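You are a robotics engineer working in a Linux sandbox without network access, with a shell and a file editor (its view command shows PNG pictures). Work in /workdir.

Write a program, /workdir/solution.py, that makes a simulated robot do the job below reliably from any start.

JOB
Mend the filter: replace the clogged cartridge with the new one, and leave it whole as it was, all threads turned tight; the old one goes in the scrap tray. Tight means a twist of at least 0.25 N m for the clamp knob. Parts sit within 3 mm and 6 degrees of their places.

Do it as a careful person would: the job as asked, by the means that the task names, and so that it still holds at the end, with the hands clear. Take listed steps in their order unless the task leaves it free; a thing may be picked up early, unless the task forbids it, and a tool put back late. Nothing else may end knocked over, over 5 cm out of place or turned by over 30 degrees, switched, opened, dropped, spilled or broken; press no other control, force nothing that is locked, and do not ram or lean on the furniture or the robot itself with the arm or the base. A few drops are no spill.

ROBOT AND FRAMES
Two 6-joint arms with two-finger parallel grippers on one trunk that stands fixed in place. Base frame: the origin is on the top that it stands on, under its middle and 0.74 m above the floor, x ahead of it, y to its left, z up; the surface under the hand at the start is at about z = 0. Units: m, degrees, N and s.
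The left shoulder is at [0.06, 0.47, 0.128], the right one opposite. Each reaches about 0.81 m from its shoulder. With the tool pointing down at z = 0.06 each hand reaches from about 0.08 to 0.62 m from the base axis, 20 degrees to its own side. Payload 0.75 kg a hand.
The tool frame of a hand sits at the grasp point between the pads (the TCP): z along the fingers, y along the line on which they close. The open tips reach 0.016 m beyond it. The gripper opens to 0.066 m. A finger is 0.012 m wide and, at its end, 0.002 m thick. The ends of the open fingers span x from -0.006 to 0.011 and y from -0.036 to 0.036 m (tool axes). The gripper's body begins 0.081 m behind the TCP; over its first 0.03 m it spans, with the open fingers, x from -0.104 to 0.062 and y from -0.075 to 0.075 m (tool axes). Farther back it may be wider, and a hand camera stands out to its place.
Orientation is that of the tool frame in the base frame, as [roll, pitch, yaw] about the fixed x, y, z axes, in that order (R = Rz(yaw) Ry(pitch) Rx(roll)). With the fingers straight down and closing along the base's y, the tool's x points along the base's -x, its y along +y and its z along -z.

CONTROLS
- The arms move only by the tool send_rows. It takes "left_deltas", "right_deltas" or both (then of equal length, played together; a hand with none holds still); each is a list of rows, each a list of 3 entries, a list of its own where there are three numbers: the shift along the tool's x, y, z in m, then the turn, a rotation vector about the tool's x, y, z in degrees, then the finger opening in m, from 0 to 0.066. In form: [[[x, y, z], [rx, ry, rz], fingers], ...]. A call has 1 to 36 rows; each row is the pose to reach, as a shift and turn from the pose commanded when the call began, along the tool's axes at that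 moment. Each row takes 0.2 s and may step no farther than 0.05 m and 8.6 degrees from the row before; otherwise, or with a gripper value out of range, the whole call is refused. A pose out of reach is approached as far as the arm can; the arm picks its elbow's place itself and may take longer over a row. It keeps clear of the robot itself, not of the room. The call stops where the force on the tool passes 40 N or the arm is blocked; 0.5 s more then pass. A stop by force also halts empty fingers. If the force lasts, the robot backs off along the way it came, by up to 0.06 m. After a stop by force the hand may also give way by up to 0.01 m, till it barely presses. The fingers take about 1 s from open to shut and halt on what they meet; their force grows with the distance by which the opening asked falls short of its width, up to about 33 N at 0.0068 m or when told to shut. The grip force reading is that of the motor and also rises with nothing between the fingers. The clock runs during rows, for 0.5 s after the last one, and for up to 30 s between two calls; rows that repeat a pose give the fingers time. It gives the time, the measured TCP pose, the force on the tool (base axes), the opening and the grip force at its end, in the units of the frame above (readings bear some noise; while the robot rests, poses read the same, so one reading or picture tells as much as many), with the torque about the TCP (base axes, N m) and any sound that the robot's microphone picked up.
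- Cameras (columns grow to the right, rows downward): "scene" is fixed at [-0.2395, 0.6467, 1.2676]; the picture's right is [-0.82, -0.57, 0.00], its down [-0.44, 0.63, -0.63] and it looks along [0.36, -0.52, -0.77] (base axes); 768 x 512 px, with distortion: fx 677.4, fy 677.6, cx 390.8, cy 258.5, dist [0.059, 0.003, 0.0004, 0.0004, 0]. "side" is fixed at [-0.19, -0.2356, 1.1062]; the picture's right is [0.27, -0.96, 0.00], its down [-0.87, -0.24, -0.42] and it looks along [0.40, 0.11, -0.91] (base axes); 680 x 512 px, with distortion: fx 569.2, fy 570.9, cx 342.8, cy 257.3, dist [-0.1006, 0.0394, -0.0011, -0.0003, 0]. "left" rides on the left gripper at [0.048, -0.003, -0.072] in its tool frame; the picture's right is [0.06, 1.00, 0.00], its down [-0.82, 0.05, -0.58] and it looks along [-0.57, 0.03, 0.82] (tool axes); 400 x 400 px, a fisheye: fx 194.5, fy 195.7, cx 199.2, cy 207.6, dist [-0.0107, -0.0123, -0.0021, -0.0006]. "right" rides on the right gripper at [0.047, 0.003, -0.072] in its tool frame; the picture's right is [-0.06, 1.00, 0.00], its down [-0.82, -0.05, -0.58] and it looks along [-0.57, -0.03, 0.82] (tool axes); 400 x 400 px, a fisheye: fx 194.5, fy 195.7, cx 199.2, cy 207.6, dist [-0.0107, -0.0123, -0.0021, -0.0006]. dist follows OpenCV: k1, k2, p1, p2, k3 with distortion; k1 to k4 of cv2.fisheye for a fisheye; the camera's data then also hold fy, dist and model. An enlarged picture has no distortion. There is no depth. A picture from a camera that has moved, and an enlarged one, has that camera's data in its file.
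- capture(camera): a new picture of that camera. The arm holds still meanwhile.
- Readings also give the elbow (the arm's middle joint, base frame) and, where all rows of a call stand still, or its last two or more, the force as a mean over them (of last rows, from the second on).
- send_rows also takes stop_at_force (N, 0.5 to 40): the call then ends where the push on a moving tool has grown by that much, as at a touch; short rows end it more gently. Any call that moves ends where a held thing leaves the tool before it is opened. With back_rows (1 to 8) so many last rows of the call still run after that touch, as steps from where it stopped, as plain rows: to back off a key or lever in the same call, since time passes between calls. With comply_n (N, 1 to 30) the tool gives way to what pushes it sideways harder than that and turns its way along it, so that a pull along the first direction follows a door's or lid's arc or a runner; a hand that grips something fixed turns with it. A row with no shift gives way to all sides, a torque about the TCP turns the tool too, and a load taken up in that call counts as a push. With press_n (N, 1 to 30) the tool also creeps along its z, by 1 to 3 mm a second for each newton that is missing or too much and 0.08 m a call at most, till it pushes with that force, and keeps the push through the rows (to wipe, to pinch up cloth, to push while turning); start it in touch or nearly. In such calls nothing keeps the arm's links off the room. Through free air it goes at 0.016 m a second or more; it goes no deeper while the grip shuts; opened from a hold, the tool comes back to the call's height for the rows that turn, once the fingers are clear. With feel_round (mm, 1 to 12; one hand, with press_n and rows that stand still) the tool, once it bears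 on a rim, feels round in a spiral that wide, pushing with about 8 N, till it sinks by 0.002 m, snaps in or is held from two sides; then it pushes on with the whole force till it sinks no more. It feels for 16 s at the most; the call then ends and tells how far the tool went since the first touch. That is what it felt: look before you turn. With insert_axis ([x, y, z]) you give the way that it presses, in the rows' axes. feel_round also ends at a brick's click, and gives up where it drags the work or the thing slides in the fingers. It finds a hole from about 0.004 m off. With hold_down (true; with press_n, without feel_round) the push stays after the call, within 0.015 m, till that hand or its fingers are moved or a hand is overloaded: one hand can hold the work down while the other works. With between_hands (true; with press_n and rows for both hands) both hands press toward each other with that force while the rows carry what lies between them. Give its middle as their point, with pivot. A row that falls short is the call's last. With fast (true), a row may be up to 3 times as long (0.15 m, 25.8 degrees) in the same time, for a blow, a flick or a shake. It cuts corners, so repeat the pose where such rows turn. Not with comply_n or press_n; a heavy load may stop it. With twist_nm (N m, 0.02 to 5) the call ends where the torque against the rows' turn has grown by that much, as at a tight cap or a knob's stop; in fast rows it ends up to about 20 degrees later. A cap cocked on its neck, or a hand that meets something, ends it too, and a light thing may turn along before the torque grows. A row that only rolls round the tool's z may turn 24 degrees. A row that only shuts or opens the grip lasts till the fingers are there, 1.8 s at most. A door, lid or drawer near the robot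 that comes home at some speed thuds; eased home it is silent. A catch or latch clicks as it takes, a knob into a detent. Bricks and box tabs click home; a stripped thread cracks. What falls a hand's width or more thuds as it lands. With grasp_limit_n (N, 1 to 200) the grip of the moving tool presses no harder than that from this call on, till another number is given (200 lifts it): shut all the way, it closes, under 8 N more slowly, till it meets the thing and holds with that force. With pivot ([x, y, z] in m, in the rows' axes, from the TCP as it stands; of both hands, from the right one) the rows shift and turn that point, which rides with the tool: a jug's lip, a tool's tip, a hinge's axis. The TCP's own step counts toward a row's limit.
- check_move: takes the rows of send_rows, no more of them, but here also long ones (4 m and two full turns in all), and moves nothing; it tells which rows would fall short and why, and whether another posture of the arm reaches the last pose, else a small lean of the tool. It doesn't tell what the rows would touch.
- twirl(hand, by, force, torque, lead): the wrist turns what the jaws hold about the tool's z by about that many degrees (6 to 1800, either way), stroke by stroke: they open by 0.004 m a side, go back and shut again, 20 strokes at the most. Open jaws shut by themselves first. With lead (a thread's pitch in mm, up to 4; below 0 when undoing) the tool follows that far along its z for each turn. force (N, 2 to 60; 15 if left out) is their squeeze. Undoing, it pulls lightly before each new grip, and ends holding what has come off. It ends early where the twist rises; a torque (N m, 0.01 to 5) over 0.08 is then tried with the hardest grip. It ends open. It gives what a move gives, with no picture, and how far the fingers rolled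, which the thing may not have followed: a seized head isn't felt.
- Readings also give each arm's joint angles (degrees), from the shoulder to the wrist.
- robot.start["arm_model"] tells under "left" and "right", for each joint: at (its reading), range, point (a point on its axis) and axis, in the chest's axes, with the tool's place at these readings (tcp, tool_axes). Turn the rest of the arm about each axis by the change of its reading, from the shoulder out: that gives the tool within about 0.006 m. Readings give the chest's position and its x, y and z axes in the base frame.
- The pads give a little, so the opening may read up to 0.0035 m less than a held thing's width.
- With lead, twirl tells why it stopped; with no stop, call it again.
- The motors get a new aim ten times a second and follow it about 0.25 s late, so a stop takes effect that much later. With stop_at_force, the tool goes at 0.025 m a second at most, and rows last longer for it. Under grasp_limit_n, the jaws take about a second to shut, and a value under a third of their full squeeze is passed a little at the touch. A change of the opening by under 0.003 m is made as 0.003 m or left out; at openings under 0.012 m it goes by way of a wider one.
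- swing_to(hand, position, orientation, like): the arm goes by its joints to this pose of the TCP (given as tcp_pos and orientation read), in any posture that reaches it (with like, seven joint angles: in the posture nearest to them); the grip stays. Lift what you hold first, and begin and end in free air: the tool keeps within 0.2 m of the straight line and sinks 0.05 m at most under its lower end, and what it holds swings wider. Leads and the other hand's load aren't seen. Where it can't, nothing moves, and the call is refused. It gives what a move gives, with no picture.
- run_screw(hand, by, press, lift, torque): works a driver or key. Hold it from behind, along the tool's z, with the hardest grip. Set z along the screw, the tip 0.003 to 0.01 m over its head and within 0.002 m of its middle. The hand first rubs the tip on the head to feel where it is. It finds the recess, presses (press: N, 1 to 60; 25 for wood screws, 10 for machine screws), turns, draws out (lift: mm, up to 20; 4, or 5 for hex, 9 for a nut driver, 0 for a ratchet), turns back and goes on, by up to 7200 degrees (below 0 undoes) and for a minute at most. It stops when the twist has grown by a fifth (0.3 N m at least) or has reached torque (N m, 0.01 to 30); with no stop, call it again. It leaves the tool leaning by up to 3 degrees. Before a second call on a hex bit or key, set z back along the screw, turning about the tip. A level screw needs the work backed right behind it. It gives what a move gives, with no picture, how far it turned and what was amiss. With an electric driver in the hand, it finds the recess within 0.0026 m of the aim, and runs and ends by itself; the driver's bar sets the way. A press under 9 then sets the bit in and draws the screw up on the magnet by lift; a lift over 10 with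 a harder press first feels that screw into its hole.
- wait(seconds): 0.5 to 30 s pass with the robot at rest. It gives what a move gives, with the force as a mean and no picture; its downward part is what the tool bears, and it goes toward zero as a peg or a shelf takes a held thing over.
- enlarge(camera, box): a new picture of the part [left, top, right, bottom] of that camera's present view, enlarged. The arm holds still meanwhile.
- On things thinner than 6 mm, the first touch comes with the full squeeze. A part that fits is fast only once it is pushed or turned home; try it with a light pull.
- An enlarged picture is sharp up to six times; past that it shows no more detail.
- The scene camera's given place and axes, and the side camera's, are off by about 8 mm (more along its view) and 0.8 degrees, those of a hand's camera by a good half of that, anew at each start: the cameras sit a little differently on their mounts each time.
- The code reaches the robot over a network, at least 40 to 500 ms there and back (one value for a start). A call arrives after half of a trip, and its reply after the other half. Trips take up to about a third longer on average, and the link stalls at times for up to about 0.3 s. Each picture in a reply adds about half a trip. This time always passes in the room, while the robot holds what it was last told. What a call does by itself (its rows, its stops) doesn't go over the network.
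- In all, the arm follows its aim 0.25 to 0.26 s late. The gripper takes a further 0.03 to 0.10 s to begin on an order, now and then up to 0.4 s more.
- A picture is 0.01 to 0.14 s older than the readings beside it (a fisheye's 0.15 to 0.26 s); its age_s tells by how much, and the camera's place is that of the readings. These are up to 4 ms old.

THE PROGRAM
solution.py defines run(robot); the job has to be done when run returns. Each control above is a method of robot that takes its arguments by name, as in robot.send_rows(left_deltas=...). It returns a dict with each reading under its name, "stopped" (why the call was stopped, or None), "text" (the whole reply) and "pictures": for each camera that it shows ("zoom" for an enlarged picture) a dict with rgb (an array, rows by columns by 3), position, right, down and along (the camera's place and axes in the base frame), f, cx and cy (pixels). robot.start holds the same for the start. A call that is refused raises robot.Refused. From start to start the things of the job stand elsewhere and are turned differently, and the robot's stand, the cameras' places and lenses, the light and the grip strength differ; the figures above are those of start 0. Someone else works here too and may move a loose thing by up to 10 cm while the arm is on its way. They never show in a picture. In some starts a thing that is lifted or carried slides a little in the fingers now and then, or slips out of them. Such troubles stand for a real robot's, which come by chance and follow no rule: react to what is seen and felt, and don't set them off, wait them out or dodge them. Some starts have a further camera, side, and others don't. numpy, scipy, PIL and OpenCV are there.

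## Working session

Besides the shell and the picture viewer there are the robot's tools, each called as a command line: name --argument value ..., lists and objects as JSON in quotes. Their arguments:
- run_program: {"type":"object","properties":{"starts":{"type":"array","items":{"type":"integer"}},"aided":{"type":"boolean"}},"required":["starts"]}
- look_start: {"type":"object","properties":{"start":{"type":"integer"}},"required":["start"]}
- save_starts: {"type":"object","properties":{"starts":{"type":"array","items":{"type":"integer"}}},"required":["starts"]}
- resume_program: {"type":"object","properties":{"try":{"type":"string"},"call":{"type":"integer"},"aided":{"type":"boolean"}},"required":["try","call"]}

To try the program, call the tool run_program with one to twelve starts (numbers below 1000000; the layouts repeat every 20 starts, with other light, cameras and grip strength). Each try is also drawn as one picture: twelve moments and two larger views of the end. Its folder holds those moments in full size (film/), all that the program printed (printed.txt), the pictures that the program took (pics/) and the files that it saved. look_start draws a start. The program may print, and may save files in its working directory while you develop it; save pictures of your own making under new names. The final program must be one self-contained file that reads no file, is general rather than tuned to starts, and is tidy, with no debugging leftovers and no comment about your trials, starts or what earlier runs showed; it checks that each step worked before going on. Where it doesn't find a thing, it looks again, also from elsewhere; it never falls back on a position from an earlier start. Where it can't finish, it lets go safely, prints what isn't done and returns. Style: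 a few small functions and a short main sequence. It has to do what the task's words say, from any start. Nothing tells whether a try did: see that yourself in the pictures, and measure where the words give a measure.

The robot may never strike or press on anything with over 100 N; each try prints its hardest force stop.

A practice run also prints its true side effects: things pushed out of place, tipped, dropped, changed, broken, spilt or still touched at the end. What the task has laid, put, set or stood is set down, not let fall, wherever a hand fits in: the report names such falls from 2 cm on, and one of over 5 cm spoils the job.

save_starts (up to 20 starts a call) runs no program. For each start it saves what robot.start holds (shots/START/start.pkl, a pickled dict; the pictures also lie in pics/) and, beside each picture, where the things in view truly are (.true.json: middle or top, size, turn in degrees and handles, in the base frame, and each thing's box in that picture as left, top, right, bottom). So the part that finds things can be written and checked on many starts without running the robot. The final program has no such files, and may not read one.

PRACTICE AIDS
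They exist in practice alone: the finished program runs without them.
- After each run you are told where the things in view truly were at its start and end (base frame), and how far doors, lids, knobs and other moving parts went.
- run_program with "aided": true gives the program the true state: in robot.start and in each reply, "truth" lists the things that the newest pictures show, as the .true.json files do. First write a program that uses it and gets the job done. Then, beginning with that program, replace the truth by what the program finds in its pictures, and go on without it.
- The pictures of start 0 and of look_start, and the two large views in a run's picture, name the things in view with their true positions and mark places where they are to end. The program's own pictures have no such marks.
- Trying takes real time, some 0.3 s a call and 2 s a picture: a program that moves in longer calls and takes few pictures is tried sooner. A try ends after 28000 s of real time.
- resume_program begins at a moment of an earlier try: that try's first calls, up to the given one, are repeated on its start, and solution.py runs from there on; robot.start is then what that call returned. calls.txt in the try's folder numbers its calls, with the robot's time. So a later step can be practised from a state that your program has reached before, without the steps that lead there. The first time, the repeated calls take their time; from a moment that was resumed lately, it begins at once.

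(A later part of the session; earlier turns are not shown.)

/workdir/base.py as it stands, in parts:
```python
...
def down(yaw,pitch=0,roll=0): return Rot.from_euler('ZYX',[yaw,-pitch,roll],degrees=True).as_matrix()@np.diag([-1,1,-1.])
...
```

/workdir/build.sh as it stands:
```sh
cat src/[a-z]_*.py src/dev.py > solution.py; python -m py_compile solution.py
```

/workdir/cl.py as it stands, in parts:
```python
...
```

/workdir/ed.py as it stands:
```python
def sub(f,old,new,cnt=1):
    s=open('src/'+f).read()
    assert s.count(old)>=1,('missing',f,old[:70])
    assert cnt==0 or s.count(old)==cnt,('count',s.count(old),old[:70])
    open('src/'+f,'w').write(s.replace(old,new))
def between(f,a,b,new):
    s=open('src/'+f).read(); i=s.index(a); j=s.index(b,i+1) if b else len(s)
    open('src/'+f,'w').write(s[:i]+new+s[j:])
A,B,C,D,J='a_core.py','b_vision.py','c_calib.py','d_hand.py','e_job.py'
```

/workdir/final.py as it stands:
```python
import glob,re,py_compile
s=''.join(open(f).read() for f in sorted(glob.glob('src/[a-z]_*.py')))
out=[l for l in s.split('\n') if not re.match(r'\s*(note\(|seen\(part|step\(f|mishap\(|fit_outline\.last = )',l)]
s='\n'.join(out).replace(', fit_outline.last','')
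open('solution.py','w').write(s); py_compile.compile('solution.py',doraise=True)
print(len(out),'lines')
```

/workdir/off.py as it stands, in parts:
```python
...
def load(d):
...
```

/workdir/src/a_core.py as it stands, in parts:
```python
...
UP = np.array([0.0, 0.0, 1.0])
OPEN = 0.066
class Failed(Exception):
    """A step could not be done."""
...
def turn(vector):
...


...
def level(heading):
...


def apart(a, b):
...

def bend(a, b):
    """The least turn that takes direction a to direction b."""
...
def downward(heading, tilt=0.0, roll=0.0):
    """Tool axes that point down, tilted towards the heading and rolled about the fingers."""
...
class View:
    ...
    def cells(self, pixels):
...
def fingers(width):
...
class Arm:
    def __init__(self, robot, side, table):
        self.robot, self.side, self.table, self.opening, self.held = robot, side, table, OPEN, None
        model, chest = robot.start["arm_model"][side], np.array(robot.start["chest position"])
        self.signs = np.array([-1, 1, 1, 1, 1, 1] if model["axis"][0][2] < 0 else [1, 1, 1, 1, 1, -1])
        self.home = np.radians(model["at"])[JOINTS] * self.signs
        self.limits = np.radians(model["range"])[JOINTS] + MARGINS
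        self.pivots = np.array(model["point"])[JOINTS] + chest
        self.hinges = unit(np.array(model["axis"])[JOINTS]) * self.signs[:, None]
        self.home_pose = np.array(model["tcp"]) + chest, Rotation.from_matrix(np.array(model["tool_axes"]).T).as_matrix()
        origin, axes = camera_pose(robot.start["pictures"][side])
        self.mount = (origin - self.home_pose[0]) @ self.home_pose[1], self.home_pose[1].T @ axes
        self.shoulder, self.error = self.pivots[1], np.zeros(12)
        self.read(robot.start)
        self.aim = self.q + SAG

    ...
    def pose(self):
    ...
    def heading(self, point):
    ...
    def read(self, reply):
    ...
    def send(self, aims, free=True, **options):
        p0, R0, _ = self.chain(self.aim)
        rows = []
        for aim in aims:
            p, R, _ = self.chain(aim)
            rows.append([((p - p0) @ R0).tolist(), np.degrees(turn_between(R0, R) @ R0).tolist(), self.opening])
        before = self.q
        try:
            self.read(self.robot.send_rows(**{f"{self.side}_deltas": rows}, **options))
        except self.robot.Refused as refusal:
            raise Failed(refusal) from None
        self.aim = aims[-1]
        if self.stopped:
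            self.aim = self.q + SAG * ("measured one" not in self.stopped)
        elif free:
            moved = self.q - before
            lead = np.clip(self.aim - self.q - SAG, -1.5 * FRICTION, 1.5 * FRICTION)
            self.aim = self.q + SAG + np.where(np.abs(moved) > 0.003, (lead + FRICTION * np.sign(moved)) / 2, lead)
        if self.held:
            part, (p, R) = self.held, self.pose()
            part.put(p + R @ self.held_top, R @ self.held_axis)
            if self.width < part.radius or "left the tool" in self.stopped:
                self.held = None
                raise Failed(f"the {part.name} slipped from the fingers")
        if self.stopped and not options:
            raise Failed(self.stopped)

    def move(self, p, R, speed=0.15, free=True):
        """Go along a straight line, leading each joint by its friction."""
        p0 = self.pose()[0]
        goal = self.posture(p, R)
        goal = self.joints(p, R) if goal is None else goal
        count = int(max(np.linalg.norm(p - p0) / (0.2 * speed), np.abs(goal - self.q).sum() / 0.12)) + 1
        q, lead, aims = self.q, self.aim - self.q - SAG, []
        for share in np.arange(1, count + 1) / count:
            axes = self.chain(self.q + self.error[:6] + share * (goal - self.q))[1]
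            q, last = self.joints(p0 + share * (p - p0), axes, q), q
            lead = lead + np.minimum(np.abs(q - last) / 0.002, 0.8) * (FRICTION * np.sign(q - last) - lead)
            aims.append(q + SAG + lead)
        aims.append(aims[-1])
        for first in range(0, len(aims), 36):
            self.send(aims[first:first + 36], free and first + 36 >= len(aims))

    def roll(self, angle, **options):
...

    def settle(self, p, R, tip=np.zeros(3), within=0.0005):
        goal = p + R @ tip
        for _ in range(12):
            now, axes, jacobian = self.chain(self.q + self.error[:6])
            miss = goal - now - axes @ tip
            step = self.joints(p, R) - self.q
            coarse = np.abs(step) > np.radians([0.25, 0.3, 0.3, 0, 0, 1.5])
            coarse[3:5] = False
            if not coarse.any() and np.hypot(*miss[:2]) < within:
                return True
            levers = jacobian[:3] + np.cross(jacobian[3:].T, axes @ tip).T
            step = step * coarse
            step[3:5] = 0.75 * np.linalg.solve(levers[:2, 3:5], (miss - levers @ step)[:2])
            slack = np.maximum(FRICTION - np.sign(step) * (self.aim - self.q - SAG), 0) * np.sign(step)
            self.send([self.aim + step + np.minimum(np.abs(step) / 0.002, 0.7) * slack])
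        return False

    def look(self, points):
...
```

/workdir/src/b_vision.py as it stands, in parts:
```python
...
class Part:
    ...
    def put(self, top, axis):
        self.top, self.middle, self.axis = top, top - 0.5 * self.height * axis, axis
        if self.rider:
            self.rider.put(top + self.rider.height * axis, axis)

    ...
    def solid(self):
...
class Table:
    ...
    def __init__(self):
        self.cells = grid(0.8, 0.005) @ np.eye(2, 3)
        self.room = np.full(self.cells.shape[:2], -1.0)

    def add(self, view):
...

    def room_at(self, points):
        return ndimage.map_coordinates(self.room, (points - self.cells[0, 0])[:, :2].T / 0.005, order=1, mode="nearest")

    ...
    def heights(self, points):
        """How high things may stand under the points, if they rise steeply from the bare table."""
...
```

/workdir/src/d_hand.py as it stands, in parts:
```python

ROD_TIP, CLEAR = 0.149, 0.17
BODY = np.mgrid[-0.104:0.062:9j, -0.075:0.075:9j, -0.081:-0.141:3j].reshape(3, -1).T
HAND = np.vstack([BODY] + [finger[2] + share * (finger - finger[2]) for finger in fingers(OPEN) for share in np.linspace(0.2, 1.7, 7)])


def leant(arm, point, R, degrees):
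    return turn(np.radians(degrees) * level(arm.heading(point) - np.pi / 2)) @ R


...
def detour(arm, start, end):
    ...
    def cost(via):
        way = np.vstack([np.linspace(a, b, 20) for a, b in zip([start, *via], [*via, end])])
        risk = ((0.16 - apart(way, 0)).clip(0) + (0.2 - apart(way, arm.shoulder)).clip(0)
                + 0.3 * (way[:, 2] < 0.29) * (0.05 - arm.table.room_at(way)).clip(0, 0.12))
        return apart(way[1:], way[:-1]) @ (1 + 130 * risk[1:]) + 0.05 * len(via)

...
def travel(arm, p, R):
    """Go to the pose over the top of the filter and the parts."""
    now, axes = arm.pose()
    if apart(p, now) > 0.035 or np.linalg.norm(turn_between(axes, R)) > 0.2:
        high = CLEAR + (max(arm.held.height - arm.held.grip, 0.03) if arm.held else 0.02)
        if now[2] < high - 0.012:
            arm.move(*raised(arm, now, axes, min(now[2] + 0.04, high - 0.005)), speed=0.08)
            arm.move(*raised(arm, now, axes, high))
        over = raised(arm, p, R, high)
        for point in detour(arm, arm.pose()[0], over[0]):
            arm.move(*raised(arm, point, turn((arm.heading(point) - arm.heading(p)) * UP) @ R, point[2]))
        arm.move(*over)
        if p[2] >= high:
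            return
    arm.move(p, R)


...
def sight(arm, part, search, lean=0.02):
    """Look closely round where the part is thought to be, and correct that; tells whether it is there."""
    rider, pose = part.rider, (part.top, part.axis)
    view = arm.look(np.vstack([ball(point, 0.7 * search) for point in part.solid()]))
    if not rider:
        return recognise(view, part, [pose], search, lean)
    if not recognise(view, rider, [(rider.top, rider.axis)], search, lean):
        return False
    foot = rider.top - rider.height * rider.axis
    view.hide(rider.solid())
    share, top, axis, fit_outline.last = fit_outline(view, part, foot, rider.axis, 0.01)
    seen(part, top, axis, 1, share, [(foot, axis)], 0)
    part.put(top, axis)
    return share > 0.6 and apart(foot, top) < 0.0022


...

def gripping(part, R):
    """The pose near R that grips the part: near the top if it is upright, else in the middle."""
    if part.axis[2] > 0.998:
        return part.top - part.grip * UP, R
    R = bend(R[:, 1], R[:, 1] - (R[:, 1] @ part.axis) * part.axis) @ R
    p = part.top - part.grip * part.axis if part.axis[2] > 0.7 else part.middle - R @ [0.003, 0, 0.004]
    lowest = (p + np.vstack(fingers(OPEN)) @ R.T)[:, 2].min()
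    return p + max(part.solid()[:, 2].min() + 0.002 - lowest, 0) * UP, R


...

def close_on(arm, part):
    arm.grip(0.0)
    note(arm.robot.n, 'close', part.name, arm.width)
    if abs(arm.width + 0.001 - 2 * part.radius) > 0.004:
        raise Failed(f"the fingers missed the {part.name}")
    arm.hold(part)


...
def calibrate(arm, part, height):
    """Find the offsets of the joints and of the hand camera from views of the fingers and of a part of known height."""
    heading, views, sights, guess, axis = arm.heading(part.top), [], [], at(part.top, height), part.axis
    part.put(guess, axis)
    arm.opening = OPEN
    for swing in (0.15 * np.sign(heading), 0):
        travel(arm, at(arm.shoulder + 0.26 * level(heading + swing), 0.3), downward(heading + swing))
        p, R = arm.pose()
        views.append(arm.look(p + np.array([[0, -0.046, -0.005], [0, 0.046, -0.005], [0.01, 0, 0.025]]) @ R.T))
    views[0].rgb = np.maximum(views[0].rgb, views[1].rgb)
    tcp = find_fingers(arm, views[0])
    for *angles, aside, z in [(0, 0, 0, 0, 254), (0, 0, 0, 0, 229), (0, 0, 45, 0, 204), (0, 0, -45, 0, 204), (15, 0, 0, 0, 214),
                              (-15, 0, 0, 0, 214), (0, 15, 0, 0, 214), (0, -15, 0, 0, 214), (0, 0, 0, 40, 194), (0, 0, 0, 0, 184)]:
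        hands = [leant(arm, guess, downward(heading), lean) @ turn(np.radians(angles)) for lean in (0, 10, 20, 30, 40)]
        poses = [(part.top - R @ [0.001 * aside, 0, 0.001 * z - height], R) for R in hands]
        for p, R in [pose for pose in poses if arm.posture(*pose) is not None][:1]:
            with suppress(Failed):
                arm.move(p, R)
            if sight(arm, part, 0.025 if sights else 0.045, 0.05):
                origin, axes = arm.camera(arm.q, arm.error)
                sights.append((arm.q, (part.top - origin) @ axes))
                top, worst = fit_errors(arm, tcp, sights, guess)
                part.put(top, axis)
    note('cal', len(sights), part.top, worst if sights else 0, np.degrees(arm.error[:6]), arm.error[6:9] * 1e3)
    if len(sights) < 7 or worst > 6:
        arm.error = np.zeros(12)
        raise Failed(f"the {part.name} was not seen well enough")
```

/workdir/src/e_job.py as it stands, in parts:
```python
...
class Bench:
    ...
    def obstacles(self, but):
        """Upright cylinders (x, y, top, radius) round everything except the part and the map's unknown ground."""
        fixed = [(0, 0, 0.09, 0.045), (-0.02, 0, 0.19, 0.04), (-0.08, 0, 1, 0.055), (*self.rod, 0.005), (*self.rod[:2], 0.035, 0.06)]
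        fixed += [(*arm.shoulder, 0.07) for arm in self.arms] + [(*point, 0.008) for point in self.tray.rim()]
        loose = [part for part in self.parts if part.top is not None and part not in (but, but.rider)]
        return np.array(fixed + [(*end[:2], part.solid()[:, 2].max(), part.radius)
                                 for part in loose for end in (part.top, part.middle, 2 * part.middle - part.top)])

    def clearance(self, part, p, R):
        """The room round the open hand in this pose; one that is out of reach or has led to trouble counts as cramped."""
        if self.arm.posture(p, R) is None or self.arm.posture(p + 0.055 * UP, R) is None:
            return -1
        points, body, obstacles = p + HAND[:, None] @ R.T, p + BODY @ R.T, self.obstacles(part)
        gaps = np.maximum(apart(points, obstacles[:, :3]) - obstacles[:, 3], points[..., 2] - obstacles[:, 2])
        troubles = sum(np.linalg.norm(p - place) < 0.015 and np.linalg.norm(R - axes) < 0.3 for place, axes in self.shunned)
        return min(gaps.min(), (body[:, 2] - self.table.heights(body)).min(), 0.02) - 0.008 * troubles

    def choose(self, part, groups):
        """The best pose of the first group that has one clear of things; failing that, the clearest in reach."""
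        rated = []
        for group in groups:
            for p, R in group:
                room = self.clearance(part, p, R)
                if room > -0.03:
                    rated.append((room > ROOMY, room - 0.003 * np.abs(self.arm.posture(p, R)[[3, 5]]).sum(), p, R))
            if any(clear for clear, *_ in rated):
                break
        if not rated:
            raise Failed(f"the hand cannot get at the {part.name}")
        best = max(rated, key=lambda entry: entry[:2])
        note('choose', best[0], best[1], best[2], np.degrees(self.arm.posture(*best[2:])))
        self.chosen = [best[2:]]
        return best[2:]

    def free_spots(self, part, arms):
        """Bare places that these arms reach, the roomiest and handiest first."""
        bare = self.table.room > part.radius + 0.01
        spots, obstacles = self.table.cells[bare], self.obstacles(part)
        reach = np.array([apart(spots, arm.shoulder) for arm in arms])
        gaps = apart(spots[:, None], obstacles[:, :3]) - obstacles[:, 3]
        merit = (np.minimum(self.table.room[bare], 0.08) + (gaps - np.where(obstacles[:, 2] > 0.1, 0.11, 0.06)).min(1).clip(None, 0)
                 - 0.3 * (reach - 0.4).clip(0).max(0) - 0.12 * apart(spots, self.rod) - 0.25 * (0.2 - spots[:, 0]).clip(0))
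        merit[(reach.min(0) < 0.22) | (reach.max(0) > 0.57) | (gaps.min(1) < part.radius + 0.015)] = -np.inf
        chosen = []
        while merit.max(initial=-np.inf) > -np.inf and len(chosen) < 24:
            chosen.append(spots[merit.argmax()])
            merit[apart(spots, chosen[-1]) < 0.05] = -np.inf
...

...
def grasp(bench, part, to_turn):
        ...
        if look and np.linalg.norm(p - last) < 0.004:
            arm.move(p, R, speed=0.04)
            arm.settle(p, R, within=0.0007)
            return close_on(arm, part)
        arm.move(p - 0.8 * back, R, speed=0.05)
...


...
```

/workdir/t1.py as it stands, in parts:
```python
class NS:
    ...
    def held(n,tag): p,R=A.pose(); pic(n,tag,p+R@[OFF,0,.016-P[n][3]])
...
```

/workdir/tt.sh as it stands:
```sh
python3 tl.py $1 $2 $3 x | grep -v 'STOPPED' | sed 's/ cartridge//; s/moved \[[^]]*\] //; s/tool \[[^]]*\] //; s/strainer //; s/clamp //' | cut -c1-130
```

```bash
cd /workdir && python - <<'EOF'
from ed import *
between(B,"    def room_at(self, points):",None,'''    def read(self, layer, points):
        return ndimage.map_coordinates(layer, (points - self.cells[0, 0])[:, :2].T / 0.005, order=1, mode="nearest")

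    def bears(self, point):
        """Whether the point lies on bare table or is surrounded by it."""
        return ndimage.binary_fill_holes(self.room > -0.015).flat[apart(self.cells, point).argmin()]

    def guess_heights(self, known):
        """Away from the known points, what is not bare may rise steeply ahead and have sheer sides."""
        unknown = np.all([self.room < 0, self.cells[..., 0] > 0.2] + [apart(self.cells, point) > 0.11 for point in known], 0)
        widened = ndimage.maximum_filter(1.0 * unknown, (3, 15))
        self.heights = 0.27 * widened * ndimage.uniform_filter1d(widened, 31, 0, origin=15)

    def headroom(self, points):
        """How far the points stay above whatever stands there; the guessed heights count for little."""
        guessed = (points[:, 2] - self.read(self.heights, points)).min()
        return min((points[:, 2] - np.clip(-1.6 * self.read(self.room, points), 0, 0.27)).min(), max(guessed, 0.05 * guessed))
''')
sub(B,"        self.room = np.full(self.cells.shape[:2], -1.0)\n","        self.room, self.heights = np.full(self.cells.shape[:2], -1.0), None\n")
sub(D,"arm.table.room_at(way)","arm.table.read(arm.table.room, way)")
sub(D,"high = CLEAR + (max(arm.held.height - arm.held.grip, 0.03) if arm.held else 0.02)","high = CLEAR + max(arm.held.height - arm.held.grip if arm.held else 0, 0.035)")
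sub(J,"        points, body, obstacles = p + HAND[:, None] @ R.T, p + BODY @ R.T, self.obstacles(part)\n","        points, obstacles = p + HAND[:, None] @ R.T, self.obstacles(part)\n")
sub(J,"(body[:, 2] - self.table.heights(body)).min()","self.table.headroom(p + BODY @ R.T)")
sub(J,"        rated = []\n","        self.table.guess_heights([self.rod, self.tray.top])\n        rated = []\n")
sub(J,"- 0.25 * (0.2 - spots[:, 0]).clip(0))","- 0.25 * np.abs(spots[:, 0] - spots[:, 0].clip(0.2, 0.33)))")
EOF
export OMP_NUM_THREADS=1; time (python park.py '022_*' '021_start1[79]' > /tmp/a.txt & python park.py '023_*' '027_*' > /tmp/b.txt; wait); cat /tmp/a.txt /tmp/b.txt
```

```text
021_start17 [0.18 0.15] 0.20,0.29 | 0.28,0.42 | 0.21,0.01 | 0.07,0.25 | 0.20,0.00
021_start19 [ 0.12 -0.1 ] 0.23,-0.18 | 0.25,-0.11 | 0.20,-0.26 | 0.29,-0.24 | 0.24,0.00
022_start1 [0.18 0.15] 0.22,0.29 | 0.30,0.29 | 0.28,0.43 | 0.29,0.10 | 0.20,0.00
022_start10 [0.18 0.15] 0.22,0.29 | 0.27,0.35 | 0.28,0.49 !12 | 0.28,0.21 | GRIP strai -1.00 12 | 0.20,-0.00
022_start11 [0.18 0.15] 0.20,0.29 | 0.26,0.35 | 0.21,0.01 | 0.29,0.49 | 0.20,-0.00
022_start12 [0.23 0.1 ] 0.24,0.24 | 0.32,0.24 | 0.15,0.23 | 0.26,0.36 | 0.33,-0.01
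022_start14 [0.23 0.1 ] 0.24,0.24 | 0.33,0.21 | 0.24,0.32 | 0.15,0.23 | 0.32,-0.03
022_start2 [0.28 0.15] 0.29,0.29 | 0.20,0.27 | 0.33,0.36 | 0.18,0.06 | 0.20,-0.00
022_start4 [0.28 0.15] 0.26,0.29 | 0.34,0.29 | 0.18,0.26 | 0.17,0.17 | 0.26,-0.00
022_start5 [0.18 0.15] 0.22,0.29 | 0.29,0.33 | 0.28,0.47 | 0.07,0.25 | 0.18,0.00
022_start6 [0.28 0.15] 0.20,0.26 | 0.29,0.29 | 0.17,0.09 | 0.17,0.19 | 0.20,0.00
022_start7 [0.18 0.15] 0.20,0.29 | 0.28,0.43 | 0.25,0.04 | 0.07,0.25 | 0.20,-0.00
022_start8 [0.34 0.1 ] 0.21,0.15 | 0.33,0.24 | 0.21,0.07 | 0.19,0.23 | 0.21,0.00
022_start9 [0.18 0.15] 0.20,0.29 | 0.28,0.27 | 0.30,0.10 | 0.28,0.50 | 0.28,-0.00
023_start15 [0.28 0.15] 0.29,0.29 | 0.21,0.28 | 0.32,0.36 | 0.15,0.15 | 0.24,0.00
023_start16 [0.18 0.15] 0.27,0.26 | 0.31,0.19 | 0.20,0.30 | 0.28,0.34 | 0.24,-0.00
023_start18 [0.18 0.15] 0.20,0.29 | 0.25,0.35 | 0.28,0.54 | 0.07,0.25 | 0.25,-0.00
023_start20 [0.18 0.15] 0.29,0.24 | 0.20,0.29 | 0.30,0.17 | 0.33,0.35 | 0.24,-0.00
023_start21 [0.18 0.15] 0.22,0.29 | 0.30,0.29 | 0.28,0.42 | 0.30,0.15 | 0.20,-0.00
023_start22 [0.28 0.15] 0.25,0.29 | 0.33,0.32 | 0.18,0.26 | 0.18,0.06 | 0.20,-0.00
023_start23 [0.28 0.15] 0.25,0.29 | 0.32,0.33 | 0.18,0.25 | 0.16,0.15 | 0.20,0.04
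023_start24 [0.28 0.15] 0.20,0.26 | 0.29,0.29 | 0.16,0.18 | 0.32,0.42 | 0.25,-0.00
023_start33 [0.23 0.1 ] 0.32,0.21 | 0.24,0.24 | 0.33,0.34 | 0.35,0.14 | 0.33,-0.01
023_start39 [ 0.12 -0.1 ] 0.24,-0.15 | 0.20,-0.22 | 0.24,-0.07 | 0.33,-0.17 | 0.21,0.00
023_start7 [0.18 0.15] 0.20,0.29 | 0.28,0.42 | 0.27,0.56 | 0.25,0.04 | 0.20,-0.00
023_start8 [0.34 0.1 ] 0.20,0.14 | 0.33,0.24 | 0.19,0.21 | 0.20,0.06 | 0.21,-0.00
027_start47 [0.18 0.15] 0.20,0.29 | 0.28,0.43 | 0.25,0.03 | 0.33,0.56 | 0.20,-0.00
027_start51 [0.18 0.15] 0.21,0.29 | 0.26,0.36 | 0.23,0.02 | 0.29,0.49 | 0.20,0.00
real	0m40.542s
user	1m17.065s
sys	0m1.296s
```

```bash
cd /workdir; python cl.py 025_start34 380 392 'filter bowl'; python cl.py 025_start31 458 470 'clamp knob'; sh tt.sh 025_start31 450 560 | grep -v saw | cut -c1-120; python - <<'EOF'
from off import *
L,_=load('runs/025_start34'); L2,_=load('runs/025_start31')
ims=[L[i]['pic']['rgb'][...,::-1] for i in (64,66,67)]+[e['pic']['rgb'][...,::-1] for e in L2 if 450<e['n']<465][:5]
ims=[cv2.resize(im,(400,400)) for im in ims]
while len(ims)<8: ims.append(ims[0]*0)
cv2.imwrite('v/a.png',np.vstack([np.hstack(ims[:4]),np.hstack(ims[4:])]))
EOF
```

```text
380 l 3 [0.3, -1.0, 11.6] [0.2, 0.4, 0.9] -> [0.2244, 0.2009, 0.0814] [58.5, -9.4, 131.4, 0.1, 43.1, 59.6] [-1.1, -0.4, 3.5] 0.0659 [0.231, 0.188, 0.029] 90   
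381 l 1 [-2.3, 0.7, -0.0] [0.0, -0.3, -0.2] -> [0.2258, 0.2019, 0.0806] [58.3, -9.2, 131.4, 0.1, 43.1, 59.2] [-2.5, 0.1, 2.4] 0.0659 [0.231, 0.188, 0.029] 90   
382 l 1 [-0.8, -0.4, -0.0] [0.1, -0.2, 0.2] -> [0.2265, 0.2014, 0.0807] [58.3, -9.2, 131.5, -0.1, 42.8, 59.2] [-0.1, -0.3, 3.3] 0.0659 [0.231, 0.188, 0.029] 90   
384 l 8 [1.0, -0.0, 51.5] [-0.0, 0.1, -0.7] -> [0.2338, 0.1903, 0.0369] [58.1, -1.4, 133.2, 0.2, 32.7, 59.2] [-6.3, 10.1, 21.7] 0.0648 [0.231, 0.188, 0.029] 90   
385 l 1 [1.1, 0.9, 4.3] [-0.3, 0.3, -0.2] -> [0.2338, 0.19, 0.0368] [58.1, -1.4, 133.3, 0.2, 32.5, 59.2] [-9.7, 16.9, 34.3] 0.0641 [0.231, 0.188, 0.029] 90   
386 l 1 [1.0, 1.2, 4.2] [-0.4, 0.3, -0.1] -> [0.2339, 0.1906, 0.0368] [58.1, -1.4, 133.3, -0.1, 32.6, 59.4] [-0.6, 4.2, 5.4] 0.0655 [0.231, 0.188, 0.029] 90  stopped in row 1 (left hand):  
387 l 1 [-4.2, -7.1, -5.2] [1.1, -0.7, -0.0] -> [0.2346, 0.1892, 0.0385] [58.1, -1.6, 133.1, 0.0, 32.6, 59.4] [1.4, 0.4, -3.9] 0.0659 [0.231, 0.188, 0.029] 90   
388 l 1 [0.0, 0.0, 0.0] [0.0, 0.0, 0.0] -> [0.2349, 0.1888, 0.0388] [58.1, -1.6, 133.1, 0.0, 32.4, 59.4] [1.8, -1.2, -4.5] 0.0659 [0.231, 0.188, 0.029] 90   
389 l 5 [-2.8, -4.5, -44.8] [0.8, -0.6, -0.2] -> [0.2315, 0.1945, 0.0825] [58.2, -9.0, 131.3, -0.1, 40.6, 59.6] [1.6, 0.6, -5.2] 0.0659 [0.231, 0.188, 0.028] 90   
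390 l 4 [-7.6, -12.5, -41.5] [0.5, -0.4, -0.1] -> [0.2324, 0.1932, 0.1252] [58.1, -13.2, 126.4, -0.1, 49.0, 59.6] [0.5, 0.0, -4.7] 0.0659 [0.231, 0.188, 0.028] 90   
391 l 5 [-10.0, -16.2, -63.8] [-0.3, 0.1, -0.1] -> [0.2312, 0.1955, 0.1915] [58.1, -17.3, 116.9, -0.2, 63.0, 59.8] [1.3, -0.9, -4.5] 0.0659 [0.231, 0.188, 0.028] 90   
392 l 28 [-18.7, -129.4, -71.7] [-4.3, 10.8, 67.4] -> [0.2407, 0.0917, 0.3036] [64.6, 9.2, 63.9, -0.3, 99.5, -0.6] [-3.6, 9.0, -7.0] 0.0659 [0.231, 0.188, 0.028] 90   
458 l 5 [-0.7, -4.3, -45.1] [0.6, -0.8, 0.8] -> [0.19, 0.2926, 0.1749] [45.5, -32.9, 131.1, 9.6, 72.2, 24.7] [-1.2, -0.7, -6.6] 0.0657 [0.265, 0.167, 0.01] 0   
459 l 2 [-0.3, -2.9, -14.6] [0.0, 0.1, -0.1] -> [0.1902, 0.2929, 0.19] [45.5, -33.3, 128.5, 9.4, 75.2, 25.0] [-1.6, -0.7, -6.0] 0.0657 [0.265, 0.167, 0.01] 0   
460 l 2 [1.1, -2.8, -4.5] [0.1, 0.2, 0.5] -> [0.1893, 0.2924, 0.1955] [45.5, -33.3, 127.4, 9.7, 76.4, 25.2] [-1.7, -0.5, -5.6] 0.0657 [0.265, 0.167, 0.01] 0   
461 l 18 [-49.1, -52.3, -93.6] [-6.8, 9.5, 31.7] -> [0.2186, 0.2515, 0.3041] [50.7, -15.5, 91.9, 4.5, 103.4, 1.2] [-3.8, 5.1, -6.7] 0.0657 [0.265, 0.167, 0.01] 0   
464 l 12 [-90.6, -16.6, 117.5] [0.5, 0.2, 32.2] -> [0.2566, 0.166, 0.1909] [54.4, 0.9, 96.3, 4.9, 82.9, -28.9] [-4.9, 7.9, -3.4] 0.0627 [0.265, 0.167, 0.01] 0   
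465 l 9 [8.1, 11.5, 134.3] [-0.8, 0.5, -2.3] -> [0.265, 0.1589, 0.0843] [54.3, 6.7, 110.2, 5.1, 60.2, -29.5] [-1.1, 0.8, 0.4] 0.0627 [0.265, 0.167, 0.01] 0  stopped in row 9 (left hand):  
466 l 1 [-5.3, 2.0, -7.4] [-0.6, -1.2, 0.1] -> [0.266, 0.1577, 0.0852] [54.3, 6.7, 110.0, 5.0, 60.1, -29.5] [-1.9, 1.9, -3.9] 0.0627 [0.265, 0.167, 0.01] 0   
467 l 1 [0.0, 0.0, 0.0] [0.0, 0.0, 0.0] -> [0.266, 0.1578, 0.0855] [54.3, 6.7, 109.9, 5.0, 60.2, -29.5] [-2.2, 3.0, -5.7] 0.0657 [0.265, 0.167, 0.01] 0   
468 l 5 [-4.8, -2.5, -46.2] [-0.2, -1.0, 0.4] -> [0.2663, 0.1566, 0.1307] [54.2, 3.2, 105.3, 4.9, 67.5, -29.4] [-0.2, 0.6, -5.0] 0.0657 [0.265, 0.167, 0.01] 0   
469 l 4 [-6.0, -1.6, -43.1] [-0.1, -0.6, 0.6] -> [0.2664, 0.1548, 0.1734] [54.2, 1.1, 99.4, 5.0, 74.9, -29.1] [-0.1, 0.0, -5.5] 0.0657 [0.265, 0.167, 0.01] 0   
470 l 3 [-1.3, -1.8, -21.4] [0.1, 0.2, 1.1] -> [0.2656, 0.1561, 0.1941] [54.2, 0.3, 96.5, 5.0, 78.7, -29.4] [0.2, 0.4, -5.9] 0.0657 [0.265, 0.167, 0.01] 0   

452 close knob 0.0357
455 SOUND heard thud
455 MISHAP DROP [0.265, 0.167, 0.01] 0
choose False -0.0205 [0.266 0.1738 0.0199] [-54.6 13.1 114.9 4.7 51.5 -28.7]
465 MISHAP stopped in row 9 (left hand): the force on the tool passed its limit at 44 N (the readings are from after the
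choose False -0.0244 [0.2667 0.1747 0.0187] [-54.5 13.5 114.6 4.3 52. 61.4]
490 MISHAP stopped in row 1 (left hand): the force on the tool passed its limit at 40 N (the readings are from after the
choose False -0.0203 [0.2664 0.1745 0.0188] [-53. 6.4 127. 9.8 31.3 -3.8]
504 MISHAP stopped in row 3 (left hand): the force on the tool passed its limit at 40 N (the readings are from after the
choose False -0.0219 [0.2667 0.1746 0.0196] [-53.3 15.1 112. 7.1 56. -61.3]
533 MISHAP stopped in row 1 (left hand): the force on the tool passed its limit at 48 N (the readings are from after the
choose False -0.0210 [0.2672 0.1746 0.02 ] [-54.9 14. 113.4 3.5 53.8 62.2]
549 MISHAP stopped in row 1 (left hand): the force on the tool passed its limit at 40 N (the readings are from after the
choose False -0.0231 [0.2664 0.1742 0.0173] [-54.5 13.4 115.1 4.6 51. -88.6]
```

View /workdir/v/a.png

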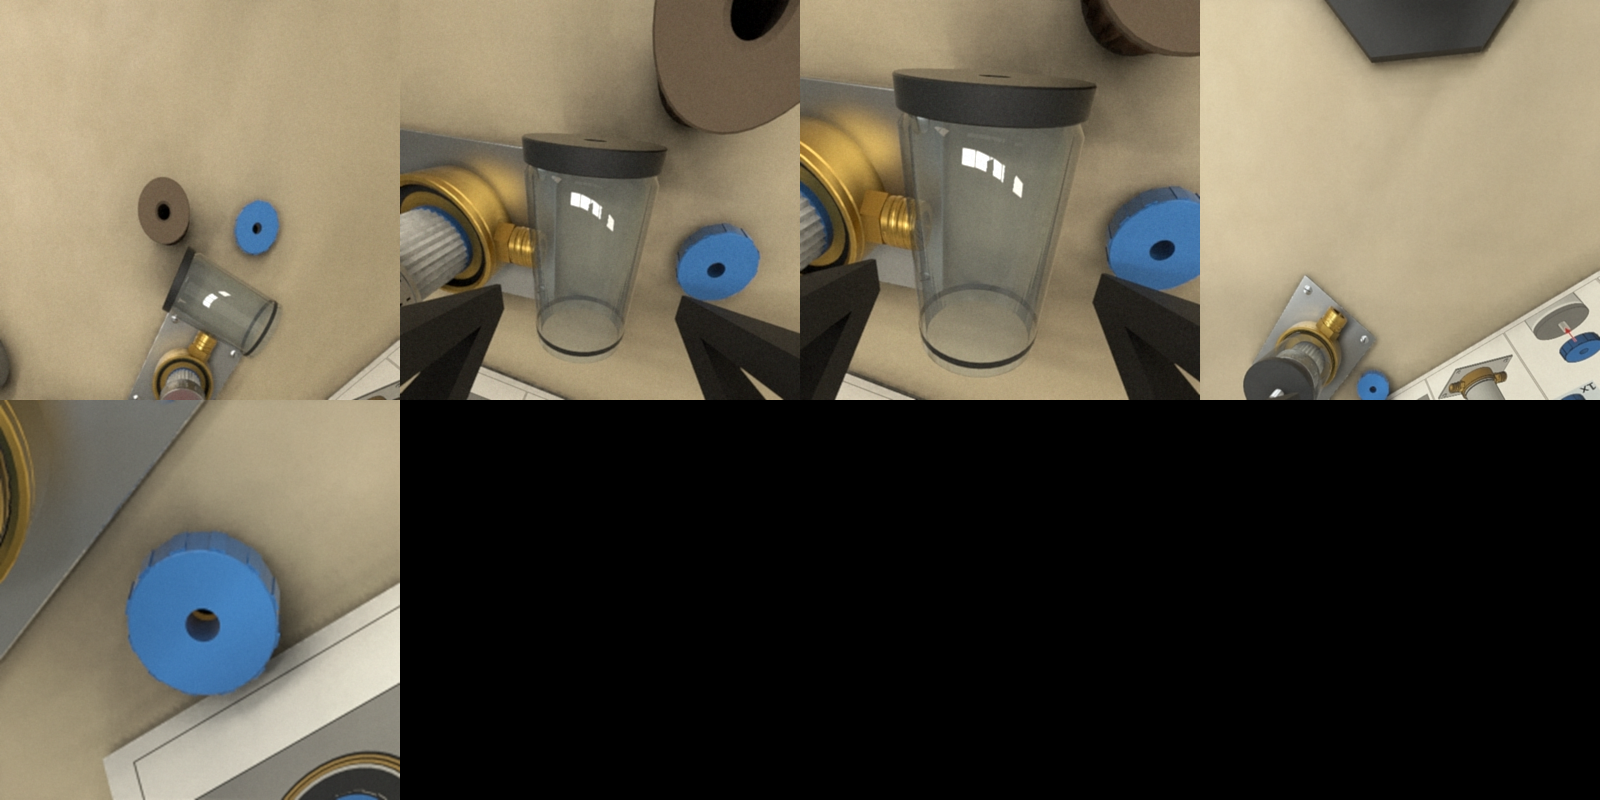

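```bash
cd /workdir && python - <<'EOF'
from ed import *
sub(D,'''def leant(arm, point, R, degrees):
    return turn(np.radians(degrees) * level(arm.heading(point) - np.pi / 2)) @ R
''','''def leant(arm, point, R, degrees, bearing=0):
    """The axes tilted away from the shoulder, or towards a bearing from that way."""
    return turn(np.radians(degrees) * level(arm.heading(point) + np.radians(bearing - 90))) @ R
''')
between(D,"def gripping(part, R):","def close_on(",'''def gripping(part, R, near):
    """The pose close to R that grips the part: at the top if it is upright, else beside the point near."""
    if part.axis[2] > 0.998:
        return part.top - part.grip * UP, R
    R = bend(R[:, 1], R[:, 1] - (R[:, 1] @ part.axis) * part.axis) @ R
    shift = np.clip((near - part.middle) @ part.axis, -0.024, 0.024) * (part.height > 0.05)
    p = part.top - part.grip * part.axis if part.axis[2] > 0.7 else part.middle + shift * part.axis - R @ PAD
    lowest = (p + np.vstack(fingers(OPEN)) @ R.T)[:, 2].min()
    return p + max(part.solid()[:, 2].min() + 0.002 - lowest, 0) * UP, R


def grips(arm, part, to_turn):
    """Groups of grips in order of choice. The slanted ones allow a quarter turn before the part is set down."""
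    if abs(part.axis[2]) > 0.7:
        yaws, places = arm.heading(part.middle) + np.radians(range(0, 360, 30)), [part.middle]
    else:
        yaws, places = np.arctan2(-part.axis[1], -part.axis[0]) + np.array([0, np.pi]), [part.middle, part.top, part.foot]
    slanted = [downward(yaw, *np.radians(slant)) for yaw in yaws for slant in ((51, 0), (39, 180))
               if to_turn and (part.reversible or level(yaw) @ part.axis < 0.7)]
    leaning = [[leant(arm, part.middle, downward(yaw), lean, bearing) for yaw in yaws for bearing in range(0, 360, 30)]
               for lean in (15, 30, 45)]
    square = [[R for R in hands if abs(R[:, 1] @ part.axis) < 0.1] for hands in leaning]
    for hands in (slanted, [downward(yaw) for yaw in yaws], *square):
        for place in places:
            yield [gripping(part, R, place) for R in hands]


''')
sub(D,"ROD_TIP, CLEAR = 0.149, 0.17\n","ROD_TIP, CLEAR = 0.149, 0.17\nPAD = np.array([0.003, 0, 0.004])\n")
sub(B,"        self.top, self.middle, self.axis = top, top - 0.5 * self.height * axis, axis\n","        self.top, self.middle, self.foot, self.axis = top, top - 0.5 * self.height * axis, top - self.height * axis, axis\n")
sub(J,"(part.top, part.middle, 2 * part.middle - part.top)","(part.top, part.middle, part.foot)")
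sub(D,"    foot = rider.top - rider.height * rider.axis\n","    foot = rider.foot\n")
sub(J,"gripping(part, R)\n","gripping(part, R, p + R @ PAD)\n")
sub(J,'''            arm.move(p, R, speed=0.04)
            arm.settle(p, R, within=0.0007)
''','''            with suppress(Failed):
                arm.move(p, R, speed=0.04)
                arm.settle(p, R, within=0.0007)
''')
sub(J,"        self.chosen = [best[2:]]\n","        self.chosen, self.arm.cramped = [best[2:]], not best[0]\n")
sub(A,"        self.robot, self.side, self.table, self.opening, self.held = robot, side, table, OPEN, None\n","        self.robot, self.side, self.table = robot, side, table\n        self.opening, self.held, self.cramped = OPEN, None, False\n")
sub(A,"        if self.stopped and not options:\n",'        if self.stopped and "twist_nm" not in options:\n')
sub(A,'''        for first in range(0, len(aims), 36):
            self.send(aims[first:first + 36], free and first + 36 >= len(aims))
''','''        guard = {"stop_at_force": 18} if self.cramped and p[2] < min(p0[2] - 0.02, 0.15) else {}
        for first in range(0, len(aims), 36):
            self.send(aims[first:first + 36], free and first + 36 >= len(aims), **guard)
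''')
sub(A,'''    def settle(self, p, R, tip=np.zeros(3), within=0.0005):
''','''    def settle(self, p, R, tip=np.zeros(3), within=0.0005):
        """Correct the pose, finely with the wrist, until the tip is where it should be or the hand bears on something."""
''')
sub(A,'''            if not coarse.any() and np.hypot(*miss[:2]) < within:
                return True
''','''            if self.force[2] > 16 or (not coarse.any() and np.hypot(*miss[:2]) < within):
                return
''')
sub(A,'''* slack])
        return False
''','''* slack])
''')
EOF
python - <<'EOF'
# how often does Fz exceed 16 N in free air?
import pickle,glob,collections
cnt=collections.Counter(); ex=[]
for d in sorted(glob.glob('runs/02[2357]_*')):
    C=pickle.load(open(d+'/calls.pkl','rb'))
    for c in C:
        for s in('left','right'):
            if s+'_deltas' in c['kw'] and c['r'][s+'_ft_force'][2]>14:
                closed=c['kw'][s+'_deltas'][-1][2]==0
                cnt[c['tag'],closed]+=1
                if not closed: ex.append((d[5:],c['n'],c['r'][s+'_ft_force'][2],c['r'][s+'_tcp_pos'][2]))
print(cnt); print([e for e in ex if e[0] not in('025_start31','025_start34')][:40])
EOF
grep -n "DROP\|STOPPED" runs/025_start31/trace.txt | head -5 | cut -c1-400;  grep -n "DROP" runs/025_start34/trace.txt
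```

```text
Counter({('put_aside clamp knob', True): 23, ('put_on clamp knob', np.False_): 21, ('put_aside bowl', True): 17, ('put_on clamp knob', True): 17, ('put_on bowl', False): 17, ('put_aside strainer hood', True): 14, ('put_in_tray clogged cartridge', True): 14, ('put_on new cartridge', True): 12, ('put_aside clogged cartridge', True): 9, ('put_on bowl', True): 8, ('put_on strainer hood', True): 8, ('put_aside spacer ring', True): 1})
[]
121:232 MISHAP DROP [0.099, -0.009, 0.02] 90
239:455 MISHAP DROP [0.265, 0.167, 0.01] 0
242:465 send_rows STOPPED stopped in row 9 (left hand): the force on the tool passed its limit at 44 N (the readings are from after the stop); the commanded pose is now the measured one
248:490 send_rows STOPPED stopped in row 1 (left hand): the force on the tool passed its limit at 40 N (the readings are from after the stop); the commanded pose is now the measured one
254:504 send_rows STOPPED stopped in row 3 (left hand): the force on the tool passed its limit at 40 N (the readings are from after the stop); the commanded pose is now the measured one
74:174 MISHAP DROP [0.235, 0.1, 0.106] 7
190:367 MISHAP DROP [0.231, 0.188, 0.029] 90
```

```bash
cd /workdir && python - <<'EOF'
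from ed import *
sub(J,'''                arm.settle(p, R, within=0.0007)
            return close_on(arm, part)
''','''                arm.settle(p, R, within=0.0007)
            if np.linalg.norm(arm.pose()[0] - p) > 0.008:
                raise Failed(f"something is in the way of the {part.name}")
            return close_on(arm, part)
''')
EOF
sh build.sh; OMP_NUM_THREADS=1 python park.py '027_*'
```

```text
027_start47 [0.18 0.15] 0.20,0.29 | 0.28,0.43 | 0.25,0.03 | 0.33,0.56 | 0.20,-0.00
027_start51 [0.18 0.15] 0.21,0.29 | 0.26,0.36 | 0.23,0.02 | 0.29,0.49 | 0.20,0.00
```

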